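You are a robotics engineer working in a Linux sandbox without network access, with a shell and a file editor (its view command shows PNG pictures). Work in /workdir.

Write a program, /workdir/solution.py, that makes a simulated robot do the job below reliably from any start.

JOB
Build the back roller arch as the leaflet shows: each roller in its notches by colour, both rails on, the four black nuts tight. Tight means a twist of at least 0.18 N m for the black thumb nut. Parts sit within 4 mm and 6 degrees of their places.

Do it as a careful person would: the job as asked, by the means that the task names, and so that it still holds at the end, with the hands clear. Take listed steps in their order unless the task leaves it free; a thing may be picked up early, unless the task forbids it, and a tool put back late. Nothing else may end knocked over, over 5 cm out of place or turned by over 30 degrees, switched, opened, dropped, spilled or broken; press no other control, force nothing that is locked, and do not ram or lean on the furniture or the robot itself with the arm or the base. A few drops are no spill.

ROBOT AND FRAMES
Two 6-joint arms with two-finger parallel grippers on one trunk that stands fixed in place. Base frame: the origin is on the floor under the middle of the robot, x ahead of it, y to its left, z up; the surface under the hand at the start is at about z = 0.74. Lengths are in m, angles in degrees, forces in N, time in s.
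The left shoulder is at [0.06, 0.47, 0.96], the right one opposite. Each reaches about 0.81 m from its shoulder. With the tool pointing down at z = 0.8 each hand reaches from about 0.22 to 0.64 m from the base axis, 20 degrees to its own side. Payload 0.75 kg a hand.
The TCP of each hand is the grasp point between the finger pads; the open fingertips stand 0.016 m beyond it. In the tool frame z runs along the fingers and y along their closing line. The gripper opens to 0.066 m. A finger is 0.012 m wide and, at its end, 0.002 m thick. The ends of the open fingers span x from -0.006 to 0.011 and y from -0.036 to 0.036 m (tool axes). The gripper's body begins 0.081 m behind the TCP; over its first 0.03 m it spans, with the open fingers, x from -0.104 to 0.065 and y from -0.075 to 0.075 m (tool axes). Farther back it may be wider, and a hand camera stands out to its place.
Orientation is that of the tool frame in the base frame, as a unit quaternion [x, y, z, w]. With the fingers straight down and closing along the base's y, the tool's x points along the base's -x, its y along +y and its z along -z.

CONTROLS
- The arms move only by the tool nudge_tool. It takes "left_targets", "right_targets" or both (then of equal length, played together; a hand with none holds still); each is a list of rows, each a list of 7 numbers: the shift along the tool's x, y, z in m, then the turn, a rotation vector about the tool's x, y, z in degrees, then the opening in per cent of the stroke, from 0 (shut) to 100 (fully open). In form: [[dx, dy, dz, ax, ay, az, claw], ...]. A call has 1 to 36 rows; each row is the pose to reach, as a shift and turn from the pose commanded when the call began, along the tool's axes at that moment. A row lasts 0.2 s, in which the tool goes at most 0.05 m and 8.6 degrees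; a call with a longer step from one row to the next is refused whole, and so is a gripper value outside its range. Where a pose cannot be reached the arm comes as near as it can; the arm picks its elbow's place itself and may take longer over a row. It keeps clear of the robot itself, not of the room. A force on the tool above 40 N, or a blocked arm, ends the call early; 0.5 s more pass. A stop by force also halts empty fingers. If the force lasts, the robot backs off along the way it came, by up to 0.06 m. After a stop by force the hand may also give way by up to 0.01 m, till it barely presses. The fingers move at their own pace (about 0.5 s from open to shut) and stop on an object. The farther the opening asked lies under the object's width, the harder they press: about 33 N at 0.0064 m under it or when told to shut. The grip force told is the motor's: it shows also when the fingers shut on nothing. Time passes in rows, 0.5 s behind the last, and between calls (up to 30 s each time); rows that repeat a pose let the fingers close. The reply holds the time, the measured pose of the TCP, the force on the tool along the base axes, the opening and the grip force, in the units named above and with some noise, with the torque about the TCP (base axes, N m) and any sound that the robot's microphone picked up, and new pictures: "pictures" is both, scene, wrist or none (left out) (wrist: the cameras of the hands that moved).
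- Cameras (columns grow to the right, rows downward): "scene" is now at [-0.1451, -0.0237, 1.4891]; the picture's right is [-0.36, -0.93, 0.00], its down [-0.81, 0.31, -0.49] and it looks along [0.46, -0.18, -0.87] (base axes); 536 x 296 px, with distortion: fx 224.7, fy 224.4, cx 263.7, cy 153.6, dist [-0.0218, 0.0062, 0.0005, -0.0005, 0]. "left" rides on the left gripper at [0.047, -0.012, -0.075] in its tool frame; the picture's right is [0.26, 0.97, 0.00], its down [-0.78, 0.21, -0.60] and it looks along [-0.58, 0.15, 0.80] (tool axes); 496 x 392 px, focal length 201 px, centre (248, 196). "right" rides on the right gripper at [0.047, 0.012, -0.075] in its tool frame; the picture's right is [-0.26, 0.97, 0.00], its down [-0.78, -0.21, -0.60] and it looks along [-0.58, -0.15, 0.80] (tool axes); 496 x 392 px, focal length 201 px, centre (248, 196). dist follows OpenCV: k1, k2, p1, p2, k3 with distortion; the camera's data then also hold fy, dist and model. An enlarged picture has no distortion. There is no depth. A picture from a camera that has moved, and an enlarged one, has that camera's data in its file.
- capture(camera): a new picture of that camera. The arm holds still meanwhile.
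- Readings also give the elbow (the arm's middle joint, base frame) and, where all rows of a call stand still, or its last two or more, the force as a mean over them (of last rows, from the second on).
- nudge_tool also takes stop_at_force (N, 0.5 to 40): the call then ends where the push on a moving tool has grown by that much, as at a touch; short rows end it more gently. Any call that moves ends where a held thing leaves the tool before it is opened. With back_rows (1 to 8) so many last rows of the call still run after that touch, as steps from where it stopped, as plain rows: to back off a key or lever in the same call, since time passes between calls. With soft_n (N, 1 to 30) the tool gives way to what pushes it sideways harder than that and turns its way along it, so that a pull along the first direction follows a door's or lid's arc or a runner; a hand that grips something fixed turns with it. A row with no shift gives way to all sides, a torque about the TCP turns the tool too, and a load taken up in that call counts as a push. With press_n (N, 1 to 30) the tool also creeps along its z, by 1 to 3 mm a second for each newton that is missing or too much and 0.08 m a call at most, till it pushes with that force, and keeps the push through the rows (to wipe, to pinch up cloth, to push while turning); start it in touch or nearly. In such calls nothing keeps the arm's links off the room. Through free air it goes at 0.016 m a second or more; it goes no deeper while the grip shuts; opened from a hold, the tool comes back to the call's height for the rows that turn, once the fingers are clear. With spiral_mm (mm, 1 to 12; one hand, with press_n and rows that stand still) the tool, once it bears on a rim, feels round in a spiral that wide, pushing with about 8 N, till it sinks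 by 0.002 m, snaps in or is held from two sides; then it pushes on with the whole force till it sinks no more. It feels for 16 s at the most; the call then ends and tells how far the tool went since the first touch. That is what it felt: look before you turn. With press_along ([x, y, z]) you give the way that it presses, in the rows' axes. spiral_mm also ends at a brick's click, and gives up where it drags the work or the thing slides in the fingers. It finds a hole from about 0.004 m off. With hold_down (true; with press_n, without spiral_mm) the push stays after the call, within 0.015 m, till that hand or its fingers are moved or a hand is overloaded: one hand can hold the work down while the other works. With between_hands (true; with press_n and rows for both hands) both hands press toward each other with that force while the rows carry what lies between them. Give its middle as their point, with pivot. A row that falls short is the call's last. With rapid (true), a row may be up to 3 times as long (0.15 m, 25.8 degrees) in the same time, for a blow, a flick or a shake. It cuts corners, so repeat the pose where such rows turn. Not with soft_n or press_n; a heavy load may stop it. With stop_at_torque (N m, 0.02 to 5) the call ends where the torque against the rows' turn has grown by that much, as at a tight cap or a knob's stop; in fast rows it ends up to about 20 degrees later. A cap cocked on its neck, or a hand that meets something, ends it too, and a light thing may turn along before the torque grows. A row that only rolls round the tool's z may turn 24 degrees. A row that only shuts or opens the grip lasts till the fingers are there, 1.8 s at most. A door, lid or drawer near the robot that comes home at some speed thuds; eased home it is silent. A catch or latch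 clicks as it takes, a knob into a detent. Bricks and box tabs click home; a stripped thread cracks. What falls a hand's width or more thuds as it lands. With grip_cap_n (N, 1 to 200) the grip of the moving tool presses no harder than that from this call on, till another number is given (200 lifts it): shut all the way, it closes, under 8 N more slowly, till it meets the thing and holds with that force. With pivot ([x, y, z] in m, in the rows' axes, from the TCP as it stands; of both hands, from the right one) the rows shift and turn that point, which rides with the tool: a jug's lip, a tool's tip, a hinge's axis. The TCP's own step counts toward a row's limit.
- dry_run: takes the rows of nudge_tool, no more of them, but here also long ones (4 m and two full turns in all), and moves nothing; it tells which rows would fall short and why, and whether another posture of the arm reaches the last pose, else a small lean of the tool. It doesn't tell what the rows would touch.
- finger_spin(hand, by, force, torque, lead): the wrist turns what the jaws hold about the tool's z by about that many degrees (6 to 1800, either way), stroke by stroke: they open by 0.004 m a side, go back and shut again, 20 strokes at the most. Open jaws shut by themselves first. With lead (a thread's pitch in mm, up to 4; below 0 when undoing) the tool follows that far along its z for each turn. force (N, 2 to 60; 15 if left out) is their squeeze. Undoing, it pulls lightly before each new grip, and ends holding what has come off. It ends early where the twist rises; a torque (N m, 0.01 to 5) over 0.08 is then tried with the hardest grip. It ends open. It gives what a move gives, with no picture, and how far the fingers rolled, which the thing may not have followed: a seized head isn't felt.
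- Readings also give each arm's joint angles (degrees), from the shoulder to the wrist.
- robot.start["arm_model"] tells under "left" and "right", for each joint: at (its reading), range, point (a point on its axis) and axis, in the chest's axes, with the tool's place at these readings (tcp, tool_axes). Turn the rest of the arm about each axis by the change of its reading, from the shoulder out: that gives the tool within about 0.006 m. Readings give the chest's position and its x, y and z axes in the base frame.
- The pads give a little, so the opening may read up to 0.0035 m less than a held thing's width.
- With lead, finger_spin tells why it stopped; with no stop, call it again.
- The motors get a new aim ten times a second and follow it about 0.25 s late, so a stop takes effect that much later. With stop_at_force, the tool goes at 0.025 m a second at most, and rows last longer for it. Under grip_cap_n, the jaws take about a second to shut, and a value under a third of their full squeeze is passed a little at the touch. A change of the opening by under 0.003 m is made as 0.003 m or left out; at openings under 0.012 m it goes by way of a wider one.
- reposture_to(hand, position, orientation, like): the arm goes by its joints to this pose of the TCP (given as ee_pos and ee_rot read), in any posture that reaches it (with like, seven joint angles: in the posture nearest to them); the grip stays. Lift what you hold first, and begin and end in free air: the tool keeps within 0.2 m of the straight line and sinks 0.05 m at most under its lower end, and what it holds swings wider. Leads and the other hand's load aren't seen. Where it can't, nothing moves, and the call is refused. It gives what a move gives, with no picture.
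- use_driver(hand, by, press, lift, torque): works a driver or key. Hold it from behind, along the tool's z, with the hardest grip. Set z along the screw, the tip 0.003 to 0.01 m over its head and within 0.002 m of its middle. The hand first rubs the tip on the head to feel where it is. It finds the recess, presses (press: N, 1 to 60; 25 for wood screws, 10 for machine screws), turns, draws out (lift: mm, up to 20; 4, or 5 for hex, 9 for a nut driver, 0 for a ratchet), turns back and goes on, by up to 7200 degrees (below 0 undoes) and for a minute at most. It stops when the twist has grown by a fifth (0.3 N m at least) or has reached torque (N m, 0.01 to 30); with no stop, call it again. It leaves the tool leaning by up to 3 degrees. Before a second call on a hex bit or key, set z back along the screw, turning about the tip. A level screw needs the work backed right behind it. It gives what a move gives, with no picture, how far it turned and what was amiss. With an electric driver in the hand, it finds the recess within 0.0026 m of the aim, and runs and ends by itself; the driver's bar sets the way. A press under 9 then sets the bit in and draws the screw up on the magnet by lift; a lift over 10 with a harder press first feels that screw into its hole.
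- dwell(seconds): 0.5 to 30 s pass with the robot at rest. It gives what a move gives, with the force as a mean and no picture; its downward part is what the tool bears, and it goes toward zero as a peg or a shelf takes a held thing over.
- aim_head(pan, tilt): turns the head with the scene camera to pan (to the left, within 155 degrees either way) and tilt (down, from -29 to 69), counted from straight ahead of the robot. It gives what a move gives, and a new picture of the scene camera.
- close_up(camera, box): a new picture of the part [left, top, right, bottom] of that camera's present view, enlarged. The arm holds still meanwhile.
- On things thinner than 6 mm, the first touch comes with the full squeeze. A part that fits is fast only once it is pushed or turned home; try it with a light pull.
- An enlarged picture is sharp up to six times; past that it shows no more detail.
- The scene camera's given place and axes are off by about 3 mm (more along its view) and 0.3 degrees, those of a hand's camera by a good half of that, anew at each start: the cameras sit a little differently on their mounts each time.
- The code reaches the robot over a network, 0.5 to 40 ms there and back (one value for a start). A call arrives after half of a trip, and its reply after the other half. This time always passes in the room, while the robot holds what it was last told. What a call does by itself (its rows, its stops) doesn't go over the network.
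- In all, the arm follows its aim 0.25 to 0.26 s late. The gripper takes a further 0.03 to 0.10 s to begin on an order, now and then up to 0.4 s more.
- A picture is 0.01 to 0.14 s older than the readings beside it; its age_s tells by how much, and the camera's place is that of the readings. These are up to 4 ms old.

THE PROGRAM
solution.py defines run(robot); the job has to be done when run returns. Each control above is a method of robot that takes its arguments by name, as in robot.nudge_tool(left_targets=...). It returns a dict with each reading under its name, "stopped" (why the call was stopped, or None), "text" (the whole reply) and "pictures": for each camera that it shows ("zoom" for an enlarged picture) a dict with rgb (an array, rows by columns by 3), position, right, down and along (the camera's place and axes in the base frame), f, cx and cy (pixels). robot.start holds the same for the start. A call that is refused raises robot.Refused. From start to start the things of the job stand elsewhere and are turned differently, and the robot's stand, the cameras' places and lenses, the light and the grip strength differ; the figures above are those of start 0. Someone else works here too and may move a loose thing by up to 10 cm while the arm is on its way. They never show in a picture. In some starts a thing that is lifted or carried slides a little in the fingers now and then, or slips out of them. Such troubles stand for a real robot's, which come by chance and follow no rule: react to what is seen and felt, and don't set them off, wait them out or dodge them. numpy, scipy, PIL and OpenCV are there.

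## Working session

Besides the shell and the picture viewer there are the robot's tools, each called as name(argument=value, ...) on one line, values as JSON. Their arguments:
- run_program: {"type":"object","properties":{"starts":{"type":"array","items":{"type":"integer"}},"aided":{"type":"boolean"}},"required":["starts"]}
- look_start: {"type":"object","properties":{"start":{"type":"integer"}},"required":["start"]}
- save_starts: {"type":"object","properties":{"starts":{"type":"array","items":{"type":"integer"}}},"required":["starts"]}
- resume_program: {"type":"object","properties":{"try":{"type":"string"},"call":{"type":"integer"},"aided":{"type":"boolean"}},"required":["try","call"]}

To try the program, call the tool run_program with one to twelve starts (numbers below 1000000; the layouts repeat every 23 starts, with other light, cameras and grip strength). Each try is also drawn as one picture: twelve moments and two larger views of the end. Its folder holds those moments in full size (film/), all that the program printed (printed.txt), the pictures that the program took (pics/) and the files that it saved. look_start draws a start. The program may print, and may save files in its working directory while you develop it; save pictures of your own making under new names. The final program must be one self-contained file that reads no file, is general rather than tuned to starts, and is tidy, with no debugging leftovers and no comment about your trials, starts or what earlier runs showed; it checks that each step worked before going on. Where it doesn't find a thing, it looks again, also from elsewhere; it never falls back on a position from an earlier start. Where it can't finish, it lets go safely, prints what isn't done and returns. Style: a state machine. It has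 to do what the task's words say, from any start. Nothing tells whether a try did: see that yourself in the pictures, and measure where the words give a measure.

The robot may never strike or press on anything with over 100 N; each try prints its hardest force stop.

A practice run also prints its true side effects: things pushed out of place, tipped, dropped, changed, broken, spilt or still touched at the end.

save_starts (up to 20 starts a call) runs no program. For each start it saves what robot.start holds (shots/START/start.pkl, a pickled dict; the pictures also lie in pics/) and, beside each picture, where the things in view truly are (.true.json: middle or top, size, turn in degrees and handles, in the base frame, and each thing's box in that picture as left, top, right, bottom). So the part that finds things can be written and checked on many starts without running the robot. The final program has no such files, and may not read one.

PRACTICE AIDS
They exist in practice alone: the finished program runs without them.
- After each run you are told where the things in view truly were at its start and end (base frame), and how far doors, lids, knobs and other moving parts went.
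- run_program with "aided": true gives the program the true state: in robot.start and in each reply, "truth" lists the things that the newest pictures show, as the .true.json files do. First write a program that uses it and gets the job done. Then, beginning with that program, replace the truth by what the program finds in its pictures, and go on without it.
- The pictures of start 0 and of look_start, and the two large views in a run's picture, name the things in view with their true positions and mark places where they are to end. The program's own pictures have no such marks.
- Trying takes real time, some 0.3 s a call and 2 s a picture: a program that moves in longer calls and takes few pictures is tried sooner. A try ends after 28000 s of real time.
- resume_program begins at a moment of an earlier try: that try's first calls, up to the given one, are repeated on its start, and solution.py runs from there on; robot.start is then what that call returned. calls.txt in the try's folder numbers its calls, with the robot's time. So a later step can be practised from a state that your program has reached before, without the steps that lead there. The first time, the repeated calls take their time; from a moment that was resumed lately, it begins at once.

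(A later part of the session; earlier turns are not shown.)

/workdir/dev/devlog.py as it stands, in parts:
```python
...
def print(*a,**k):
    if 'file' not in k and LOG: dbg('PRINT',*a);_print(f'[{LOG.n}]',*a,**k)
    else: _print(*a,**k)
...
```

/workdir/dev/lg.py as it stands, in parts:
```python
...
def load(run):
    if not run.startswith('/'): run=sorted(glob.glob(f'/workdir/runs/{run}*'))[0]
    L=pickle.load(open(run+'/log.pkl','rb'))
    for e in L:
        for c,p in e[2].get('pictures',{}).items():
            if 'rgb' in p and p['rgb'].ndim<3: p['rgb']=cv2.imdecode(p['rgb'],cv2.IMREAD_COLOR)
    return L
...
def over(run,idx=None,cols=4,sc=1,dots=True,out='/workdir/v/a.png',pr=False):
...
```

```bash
            else:
                resists = self.stroke(grip, used)
                if resists: say('resists', self.miss() * 1000)
            self.let_go()
            if seat.done:
                self.leave_seated()
                self.arm.go(raised(self.arm.pose, 0.03))
                return
        raise Trouble(f"the {seat.name} does not come tight")

    def work(self, seats):
        seat = next((seat for seat in seats if seat.part), seats[0])
        if not seat.part:
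            self.start(seat)
        self.screw(seat)


E
cat > p8_job.py <<'E'
# ---------------------------------------------------------------- the job

class Job:
    """A state machine: each state does its work and gives the next state."""
    SKILLS = {ROLLER: RollerFit, RAIL: RailFit, NUT: NutFit}
    PATIENCE = 14

    def __init__(self, robot):
        self.robot, self.bench = robot, Bench(robot)
        self.skill, self.troubles, self.frame_set = None, 0, False

    def run(self):
        state = self.survey
        while state:
            try:
                state = state()
            except (Trouble, self.robot.Refused) as trouble:
                print("Trouble:", trouble)
                self.troubles += 1
                state = self.recover if self.troubles < self.PATIENCE + 3 else self.report

    def open_seats(self):
        """The unfinished seats of the first unfinished stage."""
        return next(filter(None, ([seat for seat in stage if not seat.done] for stage in self.bench.stages)), [])

    def lacking(self):
        """Whether something is still to be found for the next step."""
        seats = [seat for seat in self.open_seats() if not seat.part]
        return not self.bench.frame.found or bool(seats) and len(self.bench.spares(seats[0])) < len(seats)

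    def survey(self):
        self.bench.look_from_head()
        if self.lacking():
            return self.search
        return self.assemble if self.frame_set else self.set_frame

    def search(self):
        middle = self.bench.frame.pose[1, 3] if self.bench.frame.found else 0
        for x, aside in ((0.45, 0.25), (0.6, 0.25), (0.5, 0.05), (0.45, -0.25), (0.6, -0.25), (0.5, -0.05)):
            self.bench.look_from_above(x, middle + aside)
            if not self.lacking():
                break
        return self.assemble if self.frame_set else self.set_frame

    def set_frame(self):
        self.skill = FrameShift(self.bench)
        self.skill.work()
        self.frame_set = True
        return self.assemble

    def assemble(self):
        seats = self.open_seats()
        self.skill = self.SKILLS[seats[0].shape](self.bench)
        self.skill.work(seats)
        if not self.open_seats():
            return self.finish
        return self.survey if self.lacking() or self.open_seats()[0].shape is not seats[0].shape else self.assemble

    def recover(self):
        for arm in self.bench.arms.values():
            for part in self.bench.parts:
                if part.parent is arm:
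                    part.put(part.pose, ON_TABLE[part.shape])
                    part.found = False
            if arm.claw == 0:
                arm.set_claw(arm.gap + 0.01)
        return self.survey if self.troubles < self.PATIENCE else self.finish

    def finish(self):
        for arm in self.bench.arms.values():
            self.bench.park(arm)
        return self.report

    def report(self):
        undone = [seat.name for seat in self.bench.seats if not seat.done]
        print("Not done: " + ", ".join(undone) if undone else "The arch is built.")


def run(robot):
    Job(robot).run()
E
python3 - <<'E'
s=open('/workdir/dev/devlog.py').read()
s=s.replace('''def run(robot):
    global LOG
    LOG=robot=Log(robot)
    try: main(robot)''','''_tr=Bench.track
def _track(self,views,part,*shifts):
    p0=part.pose;q=_tr(self,views,part,*shifts)
    LOG.notes.append(('track',views[-1].n,part.name,q,mmdeg(inv(p0)@part.pose),'held' if isinstance(part.parent,Arm) else 'seated' if part.parent else 'loose'))
    return q
Bench.track=_track
DBG=open('dbg.txt','w') if __name__!='solution' else None
def dbg(*a):
    global DBG
    if DBG is None: DBG=open('dbg.txt','w')
    print(f'[{LOG.n} t{LOG.t:.0f}]',*[f'{x:.2f}' if isinstance(x,float) else str(x).replace('\\n','') for x in a],file=DBG,flush=True)
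say=dbg
def wrapm(cls,name,show):
    f=getattr(cls,name)
    def g(self,*a,**k):
        r=f(self,*a,**k);dbg(cls.__name__+'.'+name,*show(self,r,*a));return r
    setattr(cls,name,g)
_print=print
def print(*a,**k):
    if 'file' not in k and LOG: dbg('PRINT',*a);_print(f'[{LOG.n}]',*a,**k)
    else: _print(*a,**k)
lastq=lambda n=2:np.array([x[3] for x in LOG.notes if x[0]=='track'][-n:])
wrapm(Bench,'look_from_head',lambda s,r:['missing',[p.name for p in s.parts if not p.found]])
wrapm(Bench,'look_from_above',lambda s,r,*a:[a,'missing',[p.name for p in s.parts if not p.found]])
wrapm(FrameShift,'best_place',lambda s,r:[mmdeg(s.frame.pose),None if r is None else mmdeg(r)])
wrapm(FrameShift,'work',lambda s,r:[mmdeg(s.frame.pose)])
wrapm(Skill,'sight',lambda s,r:[s.part.name,lastq()])
wrapm(Skill,'pick',lambda s,r,*a:[s.part.name,s.arm.side,s.arm.gap*1000,s.part.taken_from[:3,3]*1000])
wrapm(Skill,'follow_held',lambda s,r,*a:[lastq(),'in hand',apply(inv(PINCH)@s.part.mean,s.GRIP_POINT)*1000,'d',[x for x in LOG.notes if x[0]=='track'][-1][4].round(1),
   'miss',(s.axle_misses() if isinstance(s,RollerFit) else s.hole_misses() if isinstance(s,RailFit) else s.miss() if isinstance(s,NutFit) else np.zeros(1)).ravel().round(4)*1000])
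wrapm(RollerFit,'plan',lambda s,r,*a:[s.seat.name,s.arm.side,s.pitch/DEG,s.roll/DEG])
wrapm(RailFit,'plan',lambda s,r,*a:[s.seat.name,s.arm.side,np.arccos(-s.grip[2,2])/DEG])
wrapm(NutFit,'plan',lambda s,r,*a:[s.seat.name,s.arm.side,s.pitch/DEG,s.first/DEG,s.span/DEG])
wrapm(NutFit,'regrip',lambda s,r,*a:[lastq(),s.miss()*1000,'off',mmdeg(inv(r)@s.arm.pose).round(1),s.arm.gap*1000,'frame',mmdeg(s.frame.pose)[[0,1,5]].round(1)])
_ls=Skill.leave_seated
def _leave(s):
    dbg('SEATED',s.seat.name,lastq(),mmdeg(inv(s.place)@s.part.pose).round(1));_ls(s)
Skill.leave_seated=_leave
def main(robot): Job(robot).run();print('t',LOG.t,'cpu',round(time.process_time()))
def run(robot):
    global LOG
    LOG=robot=Log(robot)
    try: main(robot)''')
s=s.replace("DBG=open('dbg.txt','w') if __name__!='solution' else None","DBG=None")
open('/workdir/dev/devlog.py','w').write(s)
E
./mk.sh; wc ../solution.py
```

```text
 1765  9601 82126 ../solution.py
```

run_program(starts=[1,3,6,9])

```text
start 1: the program ran to its end; ended at 1259 s after 657 calls; force stops 0; side effects: none; picture: runs/016_start1/film.png
truly, at the start (base frame, m): roller frame middle [0.574, -0.106, 0.771], turned -89.0 degrees; beige roller middle [0.364, -0.069, 0.768], turned -90.0 degrees; teal roller middle [0.365, -0.237, 0.768], turned -90.0 degrees; black roller middle [0.363, 0.043, 0.768], turned -90.0 degrees; black roller middle [0.364, -0.181, 0.768], turned -90.0 degrees; teal roller middle [0.363, -0.013, 0.768], turned -90.0 degrees; beige roller middle [0.364, -0.125, 0.768], turned -90.0 degrees; curved keeper rail middle [0.513, 0.114, 0.765], turned 3.0 degrees; curved keeper rail middle [0.494, -0.358, 0.765], turned -13.0 degrees; black thumb nut middle [0.484,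 0.171, 0.747], turned 135.0 degrees; black thumb nut middle [0.628, 0.167, 0.747], turned 179.0 degrees; black thumb nut middle [0.433, -0.444, 0.747], turned 111.0 degrees; black thumb nut middle [0.63, -0.45, 0.747], turned 137.0 degrees; ribbed roller rest middle [0.364, -0.097, 0.745], turned -90.0 degrees; green plug middle [0.405, -0.518, 0.747], turned -90.0 degrees; orange plug middle [0.44, -0.518, 0.747], turned -90.0 degrees
truly, at the end (base frame, m): roller frame middle [0.502, -0.104, 0.771], turned -88.0 degrees; beige roller middle [0.496, 0.016, 0.767], turned -88.0 degrees; teal roller middle [0.504, -0.176, 0.785], turned -88.0 degrees; black roller middle [0.502, -0.081, 0.793], turned -88.0 degrees; black roller middle [0.504, -0.128, 0.793], turned -88.0 degrees; teal roller middle [0.501, -0.033, 0.784], turned -88.0 degrees; beige roller middle [0.507, -0.225, 0.767], turned -88.0 degrees; curved keeper rail middle [0.446, -0.106, 0.785], turned -88.0 degrees; curved keeper rail middle [0.559, -0.102, 0.785], turned 92.0 degrees; black thumb nut middle [0.554, 0.063, 0.793], turned -179.0 degrees; black thumb nut middle [0.552, 0.063, 0.779], turned 130.0 degrees; black thumb nut middle [0.433, -0.444, 0.747], turned 111.0 degrees; black thumb nut middle [0.63, -0.45, 0.747], turned 137.0 degrees; blue plug middle [0.335, -0.518, 0.747], turned -90.0 degrees; yellow plug middle [0.37, -0.518, 0.747], turned -90.0 degrees; green plug middle [0.405, -0.518, 0.747], turned -90.0 degrees
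[433] Trouble: the nut is not on its stud
[501] Trouble: the nut does not go onto the stud
[511] Trouble: the nut is not where it was
[520] Trouble: the nut is not where it was
[529] Trouble: the nut is not where it was
[538] Trouble: the nut is not where it was
[547] Trouble: the nut is not where it was
[556] Trouble: the nut is not where it was
[565] Trouble: the nut is not where it was
[584] Trouble: no way to reach the far left nut
[602] Trouble: no way to reach the far left nut
[620] Trouble: no way to reach the far left nut
[638] Trouble: no way to reach the far left nut
[656] Trouble: no way to reach the far left nut
[657] Not done: far left nut, far right nut, near left nut, near right nut
[657] t 1258.9 cpu 102

start 3: the program ran to its end; ended at 1178 s after 595 calls; force stops 0; side effects: none; picture: runs/016_start3/film.png
truly, at the start (base frame, m): roller frame middle [0.555, -0.006, 0.771], turned -88.0 degrees; beige roller middle [0.397, 0.03, 0.768], turned -91.0 degrees; teal roller middle [0.394, -0.138, 0.768], turned -91.0 degrees; black roller middle [0.399, 0.142, 0.768], turned -91.0 degrees; black roller middle [0.395, -0.082, 0.768], turned -91.0 degrees; teal roller middle [0.398, 0.086, 0.768], turned -91.0 degrees; beige roller middle [0.396, -0.026, 0.768], turned -91.0 degrees; curved keeper rail middle [0.514, 0.205, 0.765], turned -1.0 degrees; curved keeper rail middle [0.483, -0.218, 0.765], turned 0.0 degrees; black thumb nut middle [0.496, 0.257, 0.747], turned 113.0 degrees; black thumb nut middle [0.608, 0.25, 0.747], turned 99.0 degrees; black thumb nut middle [0.464, -0.295, 0.747], turned -173.0 degrees; black thumb nut middle [0.649, -0.263, 0.747], turned 144.0 degrees; ribbed roller rest middle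 [0.397, 0.002, 0.745], turned -91.0 degrees; blue plug middle [0.335, -0.418, 0.747], turned -90.0 degrees; yellow plug middle [0.37, -0.418, 0.747], turned -90.0 degrees
truly, at the end (base frame, m): roller frame middle [0.565, -0.014, 0.771], turned -87.0 degrees; beige roller middle [0.559, 0.106, 0.767], turned -87.0 degrees; teal roller middle [0.569, -0.085, 0.784], turned -88.0 degrees; black roller middle [0.565, 0.01, 0.793], turned -88.0 degrees; black roller middle [0.567, -0.037, 0.793], turned -87.0 degrees; teal roller middle [0.561, 0.058, 0.785], turned -88.0 degrees; beige roller middle [0.569, -0.134, 0.767], turned -88.0 degrees; curved keeper rail middle [0.508, -0.016, 0.785], turned -87.0 degrees; curved keeper rail middle [0.622, -0.011, 0.785], turned 93.0 degrees; black thumb nut middle [0.496, 0.257, 0.747], turned 113.0 degrees; black thumb nut middle [0.613, 0.154, 0.777], turned 144.0 degrees; black thumb nut middle [0.464, -0.295, 0.747], turned -173.0 degrees; black thumb nut middle [0.649, -0.263, 0.747], turned 144.0 degrees; blue plug middle [0.335, -0.418, 0.747], turned -90.0 degrees; yellow plug middle [0.37, -0.418, 0.747], turned -90.0 degrees; green plug middle [0.405, -0.418, 0.747], turned -90.0 degrees
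[48] Trouble: the black roller lies beside its notches
[350] Trouble: the nut is not where it was
[512] Trouble: the nut is not on its stud
[522] Trouble: the nut is not where it was
[530] Trouble: the nut is not where it was
[538] Trouble: the nut is not where it was
[545] Trouble: the nut is not where it was
[552] Trouble: the nut is not where it was
[559] Trouble: the nut is not where it was
[566] Trouble: the nut is not where it was
[573] Trouble: the nut is not where it was
[580] Trouble: the nut is not where it was
[587] Trouble: the nut is not where it was
[594] Trouble: the nut is not where it was
[595] Not done: far left nut, far right nut, near left nut, near right nut
[595] t 1178.3 cpu 89

start 6: the program ran to its end; ended at 324 s after 120 calls; force stops 0; side effects: none; picture: runs/016_start6/film.png
truly, at the start (base frame, m): roller frame middle [0.568, -0.009, 0.771], turned -93.0 degrees; beige roller middle [0.39, 0.016, 0.768], turned -88.0 degrees; teal roller middle [0.394, -0.152, 0.768], turned -88.0 degrees; black roller middle [0.386, 0.128, 0.768], turned -88.0 degrees; black roller middle [0.393, -0.096, 0.768], turned -88.0 degrees; teal roller middle [0.388, 0.072, 0.768], turned -88.0 degrees; beige roller middle [0.391, -0.04, 0.768], turned -88.0 degrees; curved keeper rail middle [0.505, 0.2, 0.765], turned 0.0 degrees; curved keeper rail middle [0.522, -0.265, 0.765], turned -6.0 degrees; black thumb nut middle [0.399, 0.241, 0.747], turned 17.0 degrees; black thumb nut middle [0.589, 0.246, 0.747], turned -9.0 degrees; black thumb nut middle [0.381, -0.343, 0.747], turned 27.0 degrees; black thumb nut middle [0.497, -0.34, 0.747], turned 64.0 degrees; ribbed roller rest middle [0.39, -0.012, 0.745], turned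 -88.0 degrees; yellow plug middle [0.37, -0.418, 0.747], turned -90.0 degrees; green plug middle [0.405, -0.418, 0.747], turned -90.0 degrees
truly, at the end (base frame, m): roller frame middle [0.537, -0.019, 0.771], turned -90.0 degrees; beige roller middle [0.39, 0.016, 0.768], turned -88.0 degrees; teal roller middle [0.394, -0.152, 0.768], turned -88.0 degrees; black roller middle [0.386, 0.128, 0.768], turned -88.0 degrees; black roller middle [0.393, -0.096, 0.768], turned -88.0 degrees; teal roller middle [0.388, 0.072, 0.768], turned -88.0 degrees; beige roller middle [0.391, -0.04, 0.768], turned -88.0 degrees; curved keeper rail middle [0.505, 0.2, 0.765], turned 0.0 degrees; curved keeper rail middle [0.522, -0.265, 0.765], turned -6.0 degrees; black thumb nut middle [0.399, 0.241, 0.747], turned 17.0 degrees; black thumb nut middle [0.589, 0.246, 0.747], turned -9.0 degrees; black thumb nut middle [0.381, -0.343, 0.747], turned 27.0 degrees; black thumb nut middle [0.497, -0.34, 0.747], turned 64.0 degrees; blue plug middle [0.335, -0.418, 0.747], turned -90.0 degrees; yellow plug middle [0.37, -0.418, 0.747], turned -90.0 degrees; green plug middle [0.405, -0.418, 0.747], turned -90.0 degrees
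[26] Trouble: the black roller is not where it was
[33] Trouble: the black roller is not where it was
[40] Trouble: the black roller is not where it was
[47] Trouble: the black roller is not where it was
[54] Trouble: the black roller is not where it was
[61] Trouble: the black roller is not where it was
[68] Trouble: the black roller is not where it was
[75] Trouble: the black roller is not where it was
[82] Trouble: the black roller is not where it was
[89] Trouble: the black roller is not where it was
[96] Trouble: the black roller is not where it was
[103] Trouble: the black roller is not where it was
[110] Trouble: the black roller is not where it was
[119] Trouble: the black roller is not where it was
[120] Not done: left black roller, right black roller, left teal roller, right teal roller, left beige roller, right beige roller, far rail, near rail, far left nut, far right nut, near left nut, near right nut
[120] t 323.6 cpu 72

start 9: the program ran to its end; ended at 319 s after 200 calls; force stops 0; side effects: none; picture: runs/016_start9/film.png
truly, at the start (base frame, m): roller frame middle [0.617, -0.132, 0.771], turned -90.0 degrees; beige roller middle [0.434, -0.074, 0.768], turned -87.0 degrees; teal roller middle [0.443, -0.242, 0.768], turned -87.0 degrees; black roller middle [0.428, 0.037, 0.768], turned -87.0 degrees; black roller middle [0.44, -0.186, 0.768], turned -87.0 degrees; teal roller middle [0.431, -0.018, 0.768], turned -87.0 degrees; beige roller middle [0.437, -0.13, 0.768], turned -87.0 degrees; curved keeper rail middle [0.561, 0.112, 0.765], turned 1.0 degrees; curved keeper rail middle [0.549, -0.341, 0.765], turned 1.0 degrees; black thumb nut middle [0.488, 0.16, 0.747], turned -107.0 degrees; black thumb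 nut middle [0.562, 0.164, 0.747], turned 110.0 degrees; black thumb nut middle [0.481, -0.395, 0.747], turned 151.0 degrees; black thumb nut middle [0.651, -0.398, 0.747], turned 140.0 degrees; ribbed roller rest middle [0.436, -0.102, 0.745], turned -87.0 degrees; blue plug middle [0.385, -0.518, 0.747], turned -90.0 degrees; yellow plug middle [0.42, -0.518, 0.747], turned -90.0 degrees
truly, at the end (base frame, m): roller frame middle [0.57, -0.102, 0.771], turned -87.0 degrees; beige roller middle [0.434, -0.074, 0.768], turned -87.0 degrees; teal roller middle [0.574, -0.173, 0.785], turned -87.0 degrees; black roller middle [0.569, -0.078, 0.793], turned -87.0 degrees; black roller middle [0.571, -0.125, 0.793], turned -87.0 degrees; teal roller middle [0.567, -0.03, 0.785], turned -87.0 degrees; beige roller middle [0.578, -0.222, 0.767], turned -86.0 degrees; curved keeper rail middle [0.561, 0.112, 0.765], turned 1.0 degrees; curved keeper rail middle [0.549, -0.341, 0.765], turned 1.0 degrees; black thumb nut middle [0.488, 0.16, 0.747], turned -107.0 degrees; black thumb nut middle [0.562, 0.164, 0.747], turned 110.0 degrees; black thumb nut middle [0.481, -0.395, 0.747], turned 151.0 degrees; black thumb nut middle [0.651, -0.398, 0.747], turned 140.0 degrees; blue plug middle [0.385, -0.518, 0.747], turned -90.0 degrees; yellow plug middle [0.42, -0.518, 0.747], turned -90.0 degrees; green plug middle [0.455, -0.518, 0.747], turned -90.0 degrees
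[147] Trouble: no way to reach the left beige roller
[152] Trouble: no way to reach the left beige roller
[156] Trouble: no way to reach the left beige roller
[160] Trouble: no way to reach the left beige roller
[164] Trouble: no way to reach the left beige roller
[168] Trouble: no way to reach the left beige roller
[172] Trouble: no way to reach the left beige roller
[176] Trouble: no way to reach the left beige roller
[180] Trouble: no way to reach the left beige roller
[184] Trouble: no way to reach the left beige roller
[188] Trouble: no way to reach the left beige roller
[192] Trouble: no way to reach the left beige roller
[196] Trouble: no way to reach the left beige roller
[200] Trouble: no way to reach the left beige roller
[200] Not done: left beige roller, far rail, near rail, far left nut, far right nut, near left nut, near right nut
[200] t 317.9 cpu 55
```

```bash
cd /workdir/runs; cut -c1-210 016_start1/dbg.txt | head -150
```

```text
[6 t13] Bench.look_from_head missing []
[6 t13] FrameShift.best_place [ 566.02 -105.92  740.19   -0.01    0.17   90.7 ] [498.02 -99.92 740.     0.     0.    90.7 ]
[8 t31] Skill.sight frame [0.82 0.82]
[10 t34] Skill.sight frame [0.8 0.8]
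[14 t39] Skill.sight frame [0.73 0.73]
[15 t41] Skill.pick frame right 15.70 [ 566.57 -105.29  740.17]
[17 t44] Skill.follow_held [0.73 0.85] in hand [1.07 0.02 2.26] d [ 1.5  1.   0.1  0.4 -1.   0.3] miss [0.]
[22 t52] Skill.sight frame [0.89 0.89]
[22 t52] FrameShift.work [ 501.46 -105.09  740.      0.      0.09   89.57]
[22 t52] RollerFit.plan right black roller right 10.00 15.00
[24 t59] Skill.sight black roller [0.81 0.57]
[26 t62] Skill.sight black roller [0.81 0.64]
[29 t66] Skill.sight black roller [0.77 0.66]
[30 t68] Skill.pick black roller right 42.80 [ 357.24 -179.93  768.57]
[32 t71] Skill.follow_held [0.84 0.78] in hand [0.35 0.09 1.15] d [ 0.3 -1.  -0.2 -0.3 -0.1  0.2] miss [-54.2 145.   33.8 -52.8 145.1  32.6]
[34 t75] Skill.follow_held [0.85 0.79] in hand [-0.41  0.09  0.8 ] d [ 0.1 -0.1 -0.2 -0.  -0.   0.1] miss [-1.9  0.3 54.8 -2.2  0.3 54.7]
[37 t80] Skill.follow_held [0.83 0.87] in hand [-0.53  0.11  0.74] d [ 0. -0. -0.  0.  0.  0.] miss [ 0.  -0.1 18.5 -0.1 -0.1 18.3]
[39 t83] Skill.follow_held [0.83 0.81] in hand [-0.56  0.1   0.65] d [-0.  -0.  -0.   0.1 -0.  -0. ] miss [ 0.5 -0.4  0.3  0.4 -0.4 -0. ]
[44 t90] SEATED right black roller [0.84 0.68] [ 0.6 -1.2 -1.1 -0.8 -0.  -0.6]
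[44 t90] RollerFit.plan left black roller right 15.00 -15.00
[46 t96] Skill.sight black roller [0.77 0.62]
[48 t99] Skill.sight black roller [0.75 0.71]
[52 t105] Skill.sight black roller [0.72 0.78]
[53 t107] Skill.pick black roller right 42.80 [356.65  43.94 768.53]
[55 t110] Skill.follow_held [0.8  0.89] in hand [0.06 0.05 0.47] d [ 0.3 -0.8  0.3  0.5 -0.   0.6] miss [122.1 145.9  33.8 124.5 145.9  32.5]
[57 t114] Skill.follow_held [0.84 0.85] in hand [0.16 0.04 0.94] d [ 0.   0.  -1.7  3.   0.   0.1] miss [ 1.5  0.6 53.6  0.5  0.8 47.5]
[61 t120] Skill.follow_held [0.82 0.85] in hand [0.23 0.07 0.73] d [-0.   0.1  0.1  0.2  0.  -0.1] miss [ 0.8  0.4 19.2  1.2  0.4 18.5]
[63 t122] Skill.follow_held [0.82 0.86] in hand [0.17 0.07 0.65] d [-0.  -0.   0.1  0.   0.  -0.1] miss [ 0.6 -0.2  1.6  0.1 -0.2  1.7]
[68 t130] SEATED left black roller [0.84 0.75] [-0.5 -0.7  0.2  0.6  0.  -0.6]
[68 t130] RollerFit.plan right teal roller right 10.00 15.00
[70 t137] Skill.sight teal roller [0.77 0.81]
[72 t140] Skill.sight teal roller [0.8  0.84]
[74 t142] Skill.sight teal roller [0.79 0.77]
[75 t144] Skill.pick teal roller right 42.80 [ 358.64 -235.82  768.53]
[77 t147] Skill.follow_held [0.85 0.88] in hand [-0.98  0.07  1.39] d [ 0.2 -0.6 -0.4 -0.3 -0.   0.3] miss [-62.2 144.3  42.7 -61.4 144.3  43.1]
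[79 t152] Skill.follow_held [0.82 0.79] in hand [-0.97  0.1   1.15] d [ 0.   0.1  0.1  0.2 -0.  -0. ] miss [ 0.8  1.2 54.5  0.9  1.2 53.9]
[81 t155] Skill.follow_held [0.79 0.85] in hand [-0.88  0.13  0.99] d [ 0.   0.1  0.1  0.2 -0.   0. ] miss [ 0.6 -0.5 19.8  0.5 -0.5 19.3]
[83 t158] Skill.follow_held [0.78 0.81] in hand [-0.82  0.14  0.87] d [ 0.   0.1  0.   0.2 -0.   0. ] miss [0.  1.2 0.9 0.4 1.2 0.2]
[88 t165] SEATED right teal roller [0.82 0.77] [-0.2  1.4  0.8  0.5  0.  -0.3]
[88 t165] RollerFit.plan left teal roller left 15.00 -15.00
[92 t180] Skill.sight teal roller [0.81 0.8 ]
[94 t183] Skill.sight teal roller [0.81 0.83]
[102 t194] Skill.sight teal roller [0.75 0.8 ]
[103 t196] Skill.pick teal roller left 42.80 [356.78 -12.58 769.17]
[105 t199] Skill.follow_held [0.8  0.85] in hand [ 0.9  -0.03  2.44] d [-0.  -1.  -0.1  0.3  0.1  1.2] miss [ 17.5 146.3  44.8  20.8 146.4  43.4]
[107 t204] Skill.follow_held [0.8  0.82] in hand [ 1.69 -0.06  1.94] d [ 0.  -0.2 -0.2  0.1  0.   0.1] miss [ 2.6  0.6 54.8  2.8  0.6 54.2]
[113 t212] Skill.follow_held [0.81 0.84] in hand [ 1.76 -0.05  1.6 ] d [-0.   0.   0.1  0.2 -0.  -0.1] miss [-0.5 -0.8 20.8 -0.9 -0.8 21.1]
[115 t215] Skill.follow_held [0.76 0.81] in hand [ 1.93 -0.05  1.43] d [-0.   0.2  0.1  0.2 -0.   0. ] miss [-0.2 -0.4  1.  -0.3 -0.4  0.8]
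[120 t222] SEATED left teal roller [0.8  0.83] [-0.2 -0.2  1.1  0.9  0.  -0.4]
[120 t222] RollerFit.plan right beige roller right 10.00 15.00
[123 t237] Skill.sight beige roller [0.79 0.8 ]
[125 t239] Skill.sight beige roller [0.81 0.82]
[127 t242] Skill.sight beige roller [0.8  0.81]
[128 t244] Skill.pick beige roller right 42.80 [ 357.93 -124.04  769.57]
[130 t247] Skill.follow_held [0.79 0.82] in hand [-0.49  0.12  1.52] d [ 0.3 -0.5 -0.5 -0.3 -0.1  0.4] miss [ 96.7 146.7  60.4  98.2 146.7  59.7]
[132 t252] Skill.follow_held [0.78 0.78] in hand [-0.43  0.17  1.44] d [ 0.   0.1 -0.1  0.2 -0.  -0. ] miss [ 3.  -0.3 55.8  3.  -0.3 55.6]
[138 t261] Skill.follow_held [0.77 0.85] in hand [-0.37  0.17  1.31] d [ 0.   0.1  0.1  0.2 -0.   0. ] miss [ 0.7  0.2 19.3  0.   0.2 18.9]
[140 t263] Skill.follow_held [0.75 0.77] in hand [-0.34  0.18  1.24] d [ 0.  0.  0.  0. -0.  0.] miss [-0.   0.2  2.4 -0.3  0.2  2.4]
[145 t271] SEATED right beige roller [0.72 0.76] [ 0.5 -0.1  1.6  1.   0.   0.9]
[145 t271] RollerFit.plan left beige roller left 20.00 -15.00
[149 t286] Skill.sight beige roller [0.81 0.8 ]
[151 t289] Skill.sight beige roller [0.81 0.83]
[153 t291] Skill.sight beige roller [0.79 0.81]
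[154 t293] Skill.pick beige roller left 42.80 [357.66 -69.03 769.54]
[156 t296] Skill.follow_held [0.78 0.81] in hand [0.5  0.01 3.29] d [ 0.3 -0.2 -0.6  0.2 -0.   0.7] miss [-86.2 147.2  59.4 -83.8 147.3  58.8]
[158 t301] Skill.follow_held [0.8  0.85] in hand [0.47 0.03 3.56] d [ 0.  -0.1 -0.3  0.2 -0.   0. ] miss [-0.8  1.1 55.6 -0.5  1.1 54.9]
[163 t308] Skill.follow_held [0.73 0.91] in hand [0.53 0.01 3.27] d [-0.   0.2  0.2  0.1  0.  -0. ] miss [ 0.6  0.9 18.5  0.9  0.9 17.7]
[165 t311] Skill.follow_held [0.71 0.86] in hand [0.53 0.01 3.21] d [-0.   0.   0.2 -0.1  0.  -0. ] miss [0.2 2.4 1.5 0.3 2.4 1.2]
[170 t318] SEATED left beige roller [0.76 0.81] [ 0.6  2.4  0.9  0.5  0.  -0.8]
[176 t328] Bench.look_from_head missing []
[176 t328] RailFit.plan far rail right 30.80
[179 t339] Skill.sight rail [0.84 0.72]
[181 t342] Skill.sight rail [ nan 0.76]
[184 t345] Skill.sight rail [ nan 0.79]
[188 t351] Skill.pick rail right 15.10 [ 489.96 -357.47  739.54]
[190 t353] Skill.follow_held [ nan 0.79] in hand [ 1.94 -0.29  0.08] d [-0.5  1.7  6.1  1.6  1.8 -0.5] miss [ 455.9   92.4   21.6   48.9 -228.6   10.9]
[193 t369] Skill.follow_held [0.78 0.78] in hand [ 2.29 -0.28  0.11] d [ 0.2 -0.4 -2.1 -0.1 -0.7  0.1] miss [ 1.3 -2.9 41.8  1.1 -2.1 51.3]
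[198 t378] Skill.follow_held [0.8 0.8] in hand [ 2.44 -0.13  0.16] d [ 0.2 -1.2 -1.9 -0.3 -0.7  0.4] miss [ 1.2 -5.2 39.7  0.9 -1.2 52.9]
[201 t381] Skill.follow_held [0.79 0.7 ] in hand [ 2.44 -0.11  0.16] d [-0.1 -0.3 -0.2 -0.1 -0.1  0.1] miss [-1.  -0.3 26.7 -1.  -0.2 31.5]
[205 t383] Skill.follow_held [0.84 0.77] in hand [ 2.51 -0.09  0.04] d [ 0.2  0.3 -0.  -0.1 -0.1 -0.1] miss [ 0.4  1.  22.9  0.3  0.  29.5]
[209 t385] Skill.follow_held [0.83 0.8 ] in hand [ 2.55 -0.08 -0.  ] d [ 0.1  0.  -0.1 -0.1 -0.1  0. ] miss [-0.   1.2 24.8 -0.1  0.3 30.8]
[213 t387] Skill.follow_held [0.87 0.82] in hand [ 2.53 -0.08  0.03] d [-0.1  0.   0.1  0.1  0.  -0. ] miss [-0.4 -1.2 22.8 -0.5 -0.9 28.8]
[217 t389] Skill.follow_held [0.88 0.84] in hand [ 2.57 -0.08  0.05] d [ 0.  -0.1 -0.3 -0.  -0.1  0. ] miss [-0.9 -1.9 25.1 -0.9 -0.8 30.3]
[221 t392] Skill.follow_held [0.81 0.79] in hand [ 2.55 -0.07 -0.03] d [ 0.   0.   0.3 -0.   0.1 -0. ] miss [-0.4  0.4 25.  -0.5  0.3 30. ]
[224 t394] Skill.follow_held [0.81 0.75] in hand [ 2.55 -0.07  0.01] d [-0.1 -0.1 -0.   0.  -0.   0. ] miss [-0.6 -0.7 10.7 -0.9  0.2 24.9]
[227 t396] Skill.follow_held [0.84 0.78] in hand [ 2.57 -0.06  0.08] d [-0.  -0.1 -0.3  0.  -0.1  0. ] miss [-0.2 -1.4  5.7 -0.6 -2.  22.3]
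[230 t398] Skill.follow_held [0.83 0.79] in hand [ 2.57 -0.06  0.1 ] d [-0. -0.  0.  0.  0.  0.] miss [-0.3 -1.4  6.3 -0.7 -1.8 22.7]
[233 t400] Skill.follow_held [0.82 0.78] in hand [ 2.58 -0.06  0.1 ] d [-0.  -0.1  0.   0.   0.   0. ] miss [-0.3 -1.5  7.  -0.7 -1.7 23. ]
[236 t402] Skill.follow_held [0.82 0.77] in hand [ 2.6  -0.06  0.07] d [ 0.   0.1 -0.   0.  -0.  -0. ] miss [-0.6 -1.3  9.6 -0.9 -1.5 23.9]
[239 t404] Skill.follow_held [0.81 0.72] in hand [ 2.61 -0.06  0.05] d [ 0.  -0.1 -0.2 -0.  -0.1  0.1] miss [-0.1  0.7  9.  -0.4  0.6 24.2]
[242 t406] Skill.follow_held [0.8 0.8] in hand [ 2.64 -0.06  0.16] d [-0.   0.1 -0.1 -0.   0.  -0. ] miss [ 0.1 -1.5  3.7  0.1 -0.8 10. ]
[245 t409] Skill.follow_held [0.78 0.76] in hand [ 2.63 -0.06  0.31] d [-0.1 -0.2 -0.2 -0.  -0.   0.1] miss [-0.7 -0.6  2.3 -0.7 -1.   2.8]
[250 t415] SEATED far rail [0.79 0.74] [   0.2    0.8    0.5    0.    -0.6 -180. ]
[250 t415] RailFit.plan near rail left 20.80
[255 t434] Skill.sight rail [nan 0.8]
[257 t436] Skill.sight rail [ nan 0.85]
[261 t441] Skill.sight rail [ nan 0.73]
[262 t443] Skill.pick rail left 15.10 [508.67 115.06 739.51]
[264 t445] Skill.follow_held [ nan 0.77] in hand [ 0.52 -0.06  1.71] d [-0.3  0.2  4.4 -0.2  1.5 -0.1] miss [ 394.4 -222.3   20.3   42.3  107.    10.7]
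[267 t458] Skill.follow_held [0.79 0.8 ] in hand [0.56 0.02 1.33] d [ 0.2 -0.6 -0.2 -0.4 -0.2  0.2] miss [-1.5 -2.4 47.8 -1.5 -0.8 54.1]
[271 t465] Skill.follow_held [0.77 0.77] in hand [0.69 0.   1.45] d [ 0.3  0.5 -2.6  0.9 -1.  -0.1] miss [-1.2 -1.6 43.7 -1.4 -0.9 55. ]
[274 t469] Skill.follow_held [0.84 0.74] in hand [0.66 0.02 1.31] d [ 0.1 -0.4  0.1  0.1 -0.   0.1] miss [-1.1  1.2 26.  -1.2  1.8 31.7]
[278 t471] Skill.follow_held [0.83 0.77] in hand [0.75 0.01 1.27] d [ 0.1  0.2 -0.   0.1 -0.  -0.1] miss [-0.8  1.5 24.6 -0.8  1.  30. ]
[282 t473] Skill.follow_held [0.78 0.78] in hand [0.81 0.   1.25] d [ 0.1  0.1  0.1  0.  -0.  -0. ] miss [-0.5 -0.8 24.4 -0.6 -0.1 30.2]
[285 t475] Skill.follow_held [0.83 0.75] in hand [0.81 0.01 1.2 ] d [ 0.1 -0.1  0.4  0.   0.1  0. ] miss [ 0.5  0.8 11.8  0.2  1.2 25.7]
[288 t478] Skill.follow_held [0.79 0.71] in hand [0.81 0.01 1.14] d [ 0.  -0.1  0.1  0.   0.   0. ] miss [ 0.5 -0.   9.2  0.1  0.3 24.9]
[291 t480] Skill.follow_held [0.79 0.66] in hand [0.82 0.02 1.18] d [ 0.  -0.1 -0.3 -0.  -0.1  0. ] miss [ 0.7  0.7  4.8  0.6  1.1 11.4]
[294 t483] Skill.follow_held [0.79 0.62] in hand [0.91 0.02 1.11] d [ 0.1  0.1 -0.1 -0.  -0.1 -0. ] miss [-0.9  0.6  2.2 -0.9 -0.8  3. ]
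[299 t489] SEATED near rail [0.77 0.65] [ 0.2  0.  -0.1  0.4 -0.  -0.2]
[306 t506] Bench.look_from_head missing []
[306 t506] NutFit.plan far left nut left 25.00 0.80 80.00
[308 t514] Skill.sight nut [ nan 0.69]
[310 t516] Skill.sight nut [ nan 0.64]
[315 t523] Skill.sight nut [ nan 0.58]
[316 t524] Skill.pick nut left 24.90 [623.78 167.44 739.82]
[318 t527] Skill.follow_held [ nan 0.76] in hand [-0.32  0.14  0.  ] d [-0.2 -0.5 -0.3  2.  -1.8 -0.1] miss [105.7 -61.   15.2]
[319 t527] Skill.follow_held [0.76 0.7 ] in hand [-0.31  0.14 -0.03] d [-0.   0.   0.  -0.1  0.3  0. ] miss [105.7 -61.   15.3]
[321 t534] Skill.follow_held [0.74 0.78] in hand [-0.33  0.15 -0.02] d [-0.  -0.  -0.1  0.1 -0.1 -0. ] miss [ 2.7 -1.1 39.8]
[323 t536] Skill.follow_held [0.76 0.77] in hand [-0.36  0.15  0.09] d [-0.  -0.1 -0.1  0.  -0.1 -0. ] miss [-1.6 -0.8 23.4]
[329 t543] Skill.follow_held [ nan 0.77] in hand [-0.41  0.16  0.16] d [-0.  -0.1 -0.   0.  -0.1 -0. ] miss [-0.1  0.  15.1]
[332 t548] Skill.follow_held [ nan 0.74] in hand [-0.54  0.2   0.23] d [ 0.3  0.2  0.   2.2 -2.1  0. ] miss [ 0.5 -0.6  5.9]
[335 t556] stroke left 25.00 0.80 80.00
[340 t564] NutFit.regrip [ nan 0.62] [0.11 0.07 5.9 ] off [ 0.1  0.   1.2  0.1  0.1 -0.2] 24.60 frame [ 505.5 -104.8   89.5]
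[346 t577] NutFit.regrip [ nan 0.58] [0.21 0.14 5.21] off [-0.9 -0.2 -1.2 -0.1  0.2 -0.1] 24.10 frame [ 505.4 -104.7   89.6]
[354 t595] NutFit.regrip [ nan 0.54] [0.29 0.18 4.44] off [-0.3 -0.5 -1.2  0.1  0.  -0.2] 24.60 frame [ 505.3 -104.5   89.6]
[360 t610] NutFit.regrip [ nan 0.53] [0.33 0.21 4.19] off [-0.8 -0.3 -0.8  0.   0.1 -0. ] 24.90 frame [ 505.3 -104.5   89.6]
[368 t629] NutFit.regrip [ nan 0.56] [0.35 0.24 3.84] off [-0.1  0.1 -0.3 -0.1 -0.   0. ] 24.10 frame [ 505.2 -104.4   89.6]
[375 t645] NutFit.regrip [ nan 0.51] [0.39 0.25 3.42] off [-0.8 -0.4 -1.2  0.2 -0.2  0.1] 24.60 frame [ 505.2 -104.4   89.6]
[381 t658] NutFit.regrip [ nan 0.52] [0.42 0.27 3.15] off [ 0.4 -0.4 -0.3  0.1  0.2  0.1] 24.90 frame [ 505.2 -104.3   89.7]
[387 t674] NutFit.regrip [ nan 0.49] [0.42 0.27 2.93] off [-0.6  0.1  0.4 -0.1 -0.  -0.2] 24.10 frame [ 505.2 -104.3   89.7]
[396 t693] NutFit.regrip [nan 0.5] [0.46 0.28 2.2 ] off [-0.9 -0.3 -0.5  0.1 -0.4 -0.4] 24.10 frame [ 505.1 -104.3   89.7]
[402 t707] NutFit.regrip [ nan 0.36] [0.46 0.28 1.98] off [-1.   0.9  0.1 -0.1 -0.2 -0. ] 24.10 frame [ 505.1 -104.3   89.7]
[408 t721] NutFit.regrip [nan 0.2] [0.46 0.28 1.76] off [-0.8  1.  -0.7 -0.1 -0.1  0. ] 23.00 frame [ 505.1 -104.3   89.7]
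[414 t736] NutFit.regrip [ nan 0.16] [0.46 0.28 1.53] off [-4.4  0.9 -2.1  0.3 -0.3 -0.6] 21.60 frame [ 505.1 -104.3   89.7]
[421 t753] NutFit.regrip [ nan 0.21] [0.46 0.28 1.31] off [-2.3  1.3 -0.5  0.1 -0.2 -0.4] 21.60 frame [ 505.1 -104.3   89.7]
[427 t768] NutFit.regrip [ nan 0.21] [0.46 0.28 1.08] off [-0.9  1.3 -0.2 -0.1  0.1 -0.2] 21.60 frame [ 505.1 -104.3   89.7]
[433 t784] PRINT Trouble: the nut is not on its stud
[440 t796] Bench.look_from_head missing []
[440 t796] NutFit.plan far left nut left 20.00 5.18 90.00
[442 t803] Skill.sight nut [0.83 0.56]
[444 t806] Skill.sight nut [ nan 0.61]
[449 t812] Skill.sight nut [ nan 0.54]
[450 t814] Skill.pick nut left 24.40 [479.31 171.15 739.91]
[452 t816] Skill.follow_held [0.82 0.75] in hand [-1.48  0.11  1.5 ] d [-1.  -0.6 -0.8  0.9 -2.6  0. ] miss [110.2  64.3  10.9]
[453 t816] Skill.follow_held [0.75 0.65] in hand [-1.35  0.1   1.33] d [ 0.1  0.   0.1 -0.3  0.5 -0. ] miss [110.2  64.4  11. ]
[456 t826] Skill.follow_held [0.75 0.75] in hand [-1.43  0.11  1.43] d [-0.1 -0.  -0.1  0.1 -0.2  0. ] miss [ 0.1  2.3 42.1]
[458 t828] Skill.follow_held [0.65 0.65] in hand [-1.45  0.11  1.48] d [-0.  -0.  -0.   0.  -0.1  0. ] miss [-1.8 -1.  23.2]
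[464 t836] Skill.follow_held [ nan 0.64] in hand [-1.47  0.11  1.53] d [-0.  -0.  -0.   0.  -0.1 -0. ] miss [ 0.1 -0.  16.3]
[467 t840] Skill.follow_held [ nan 0.61] in hand [-1.47  0.11  1.53] d [ 0.   0.   0.   0.  -0.2  0. ] miss [-1.1 -2.2 16. ]
[470 t843] Skill.follow_held [ nan 0.66] in hand [-1.51  0.11  1.57] d [-0.  -0.  -0.   0.  -0.1  0. ] miss [-0.2  0.2 16.1]
```

```bash
cd /workdir/dev; python3 - <<'E'
from lg import *
L=load('016_start1')
idx=[i for i,e in enumerate(L) if e[0] in('capture','close_up') and 314<=i<=425]
print(idx)
over('016_start1',[315,319,321,323,329,332,337,365,398,404,410,423][:0]+idx[:1]+idx[2:8]+idx[10:11]+idx[-5:-1],4,1)
E
```

```text
[315, 318, 319, 321, 323, 329, 332, 337, 345, 351, 359, 365, 373, 380, 386, 392, 401, 407, 413, 419]
```

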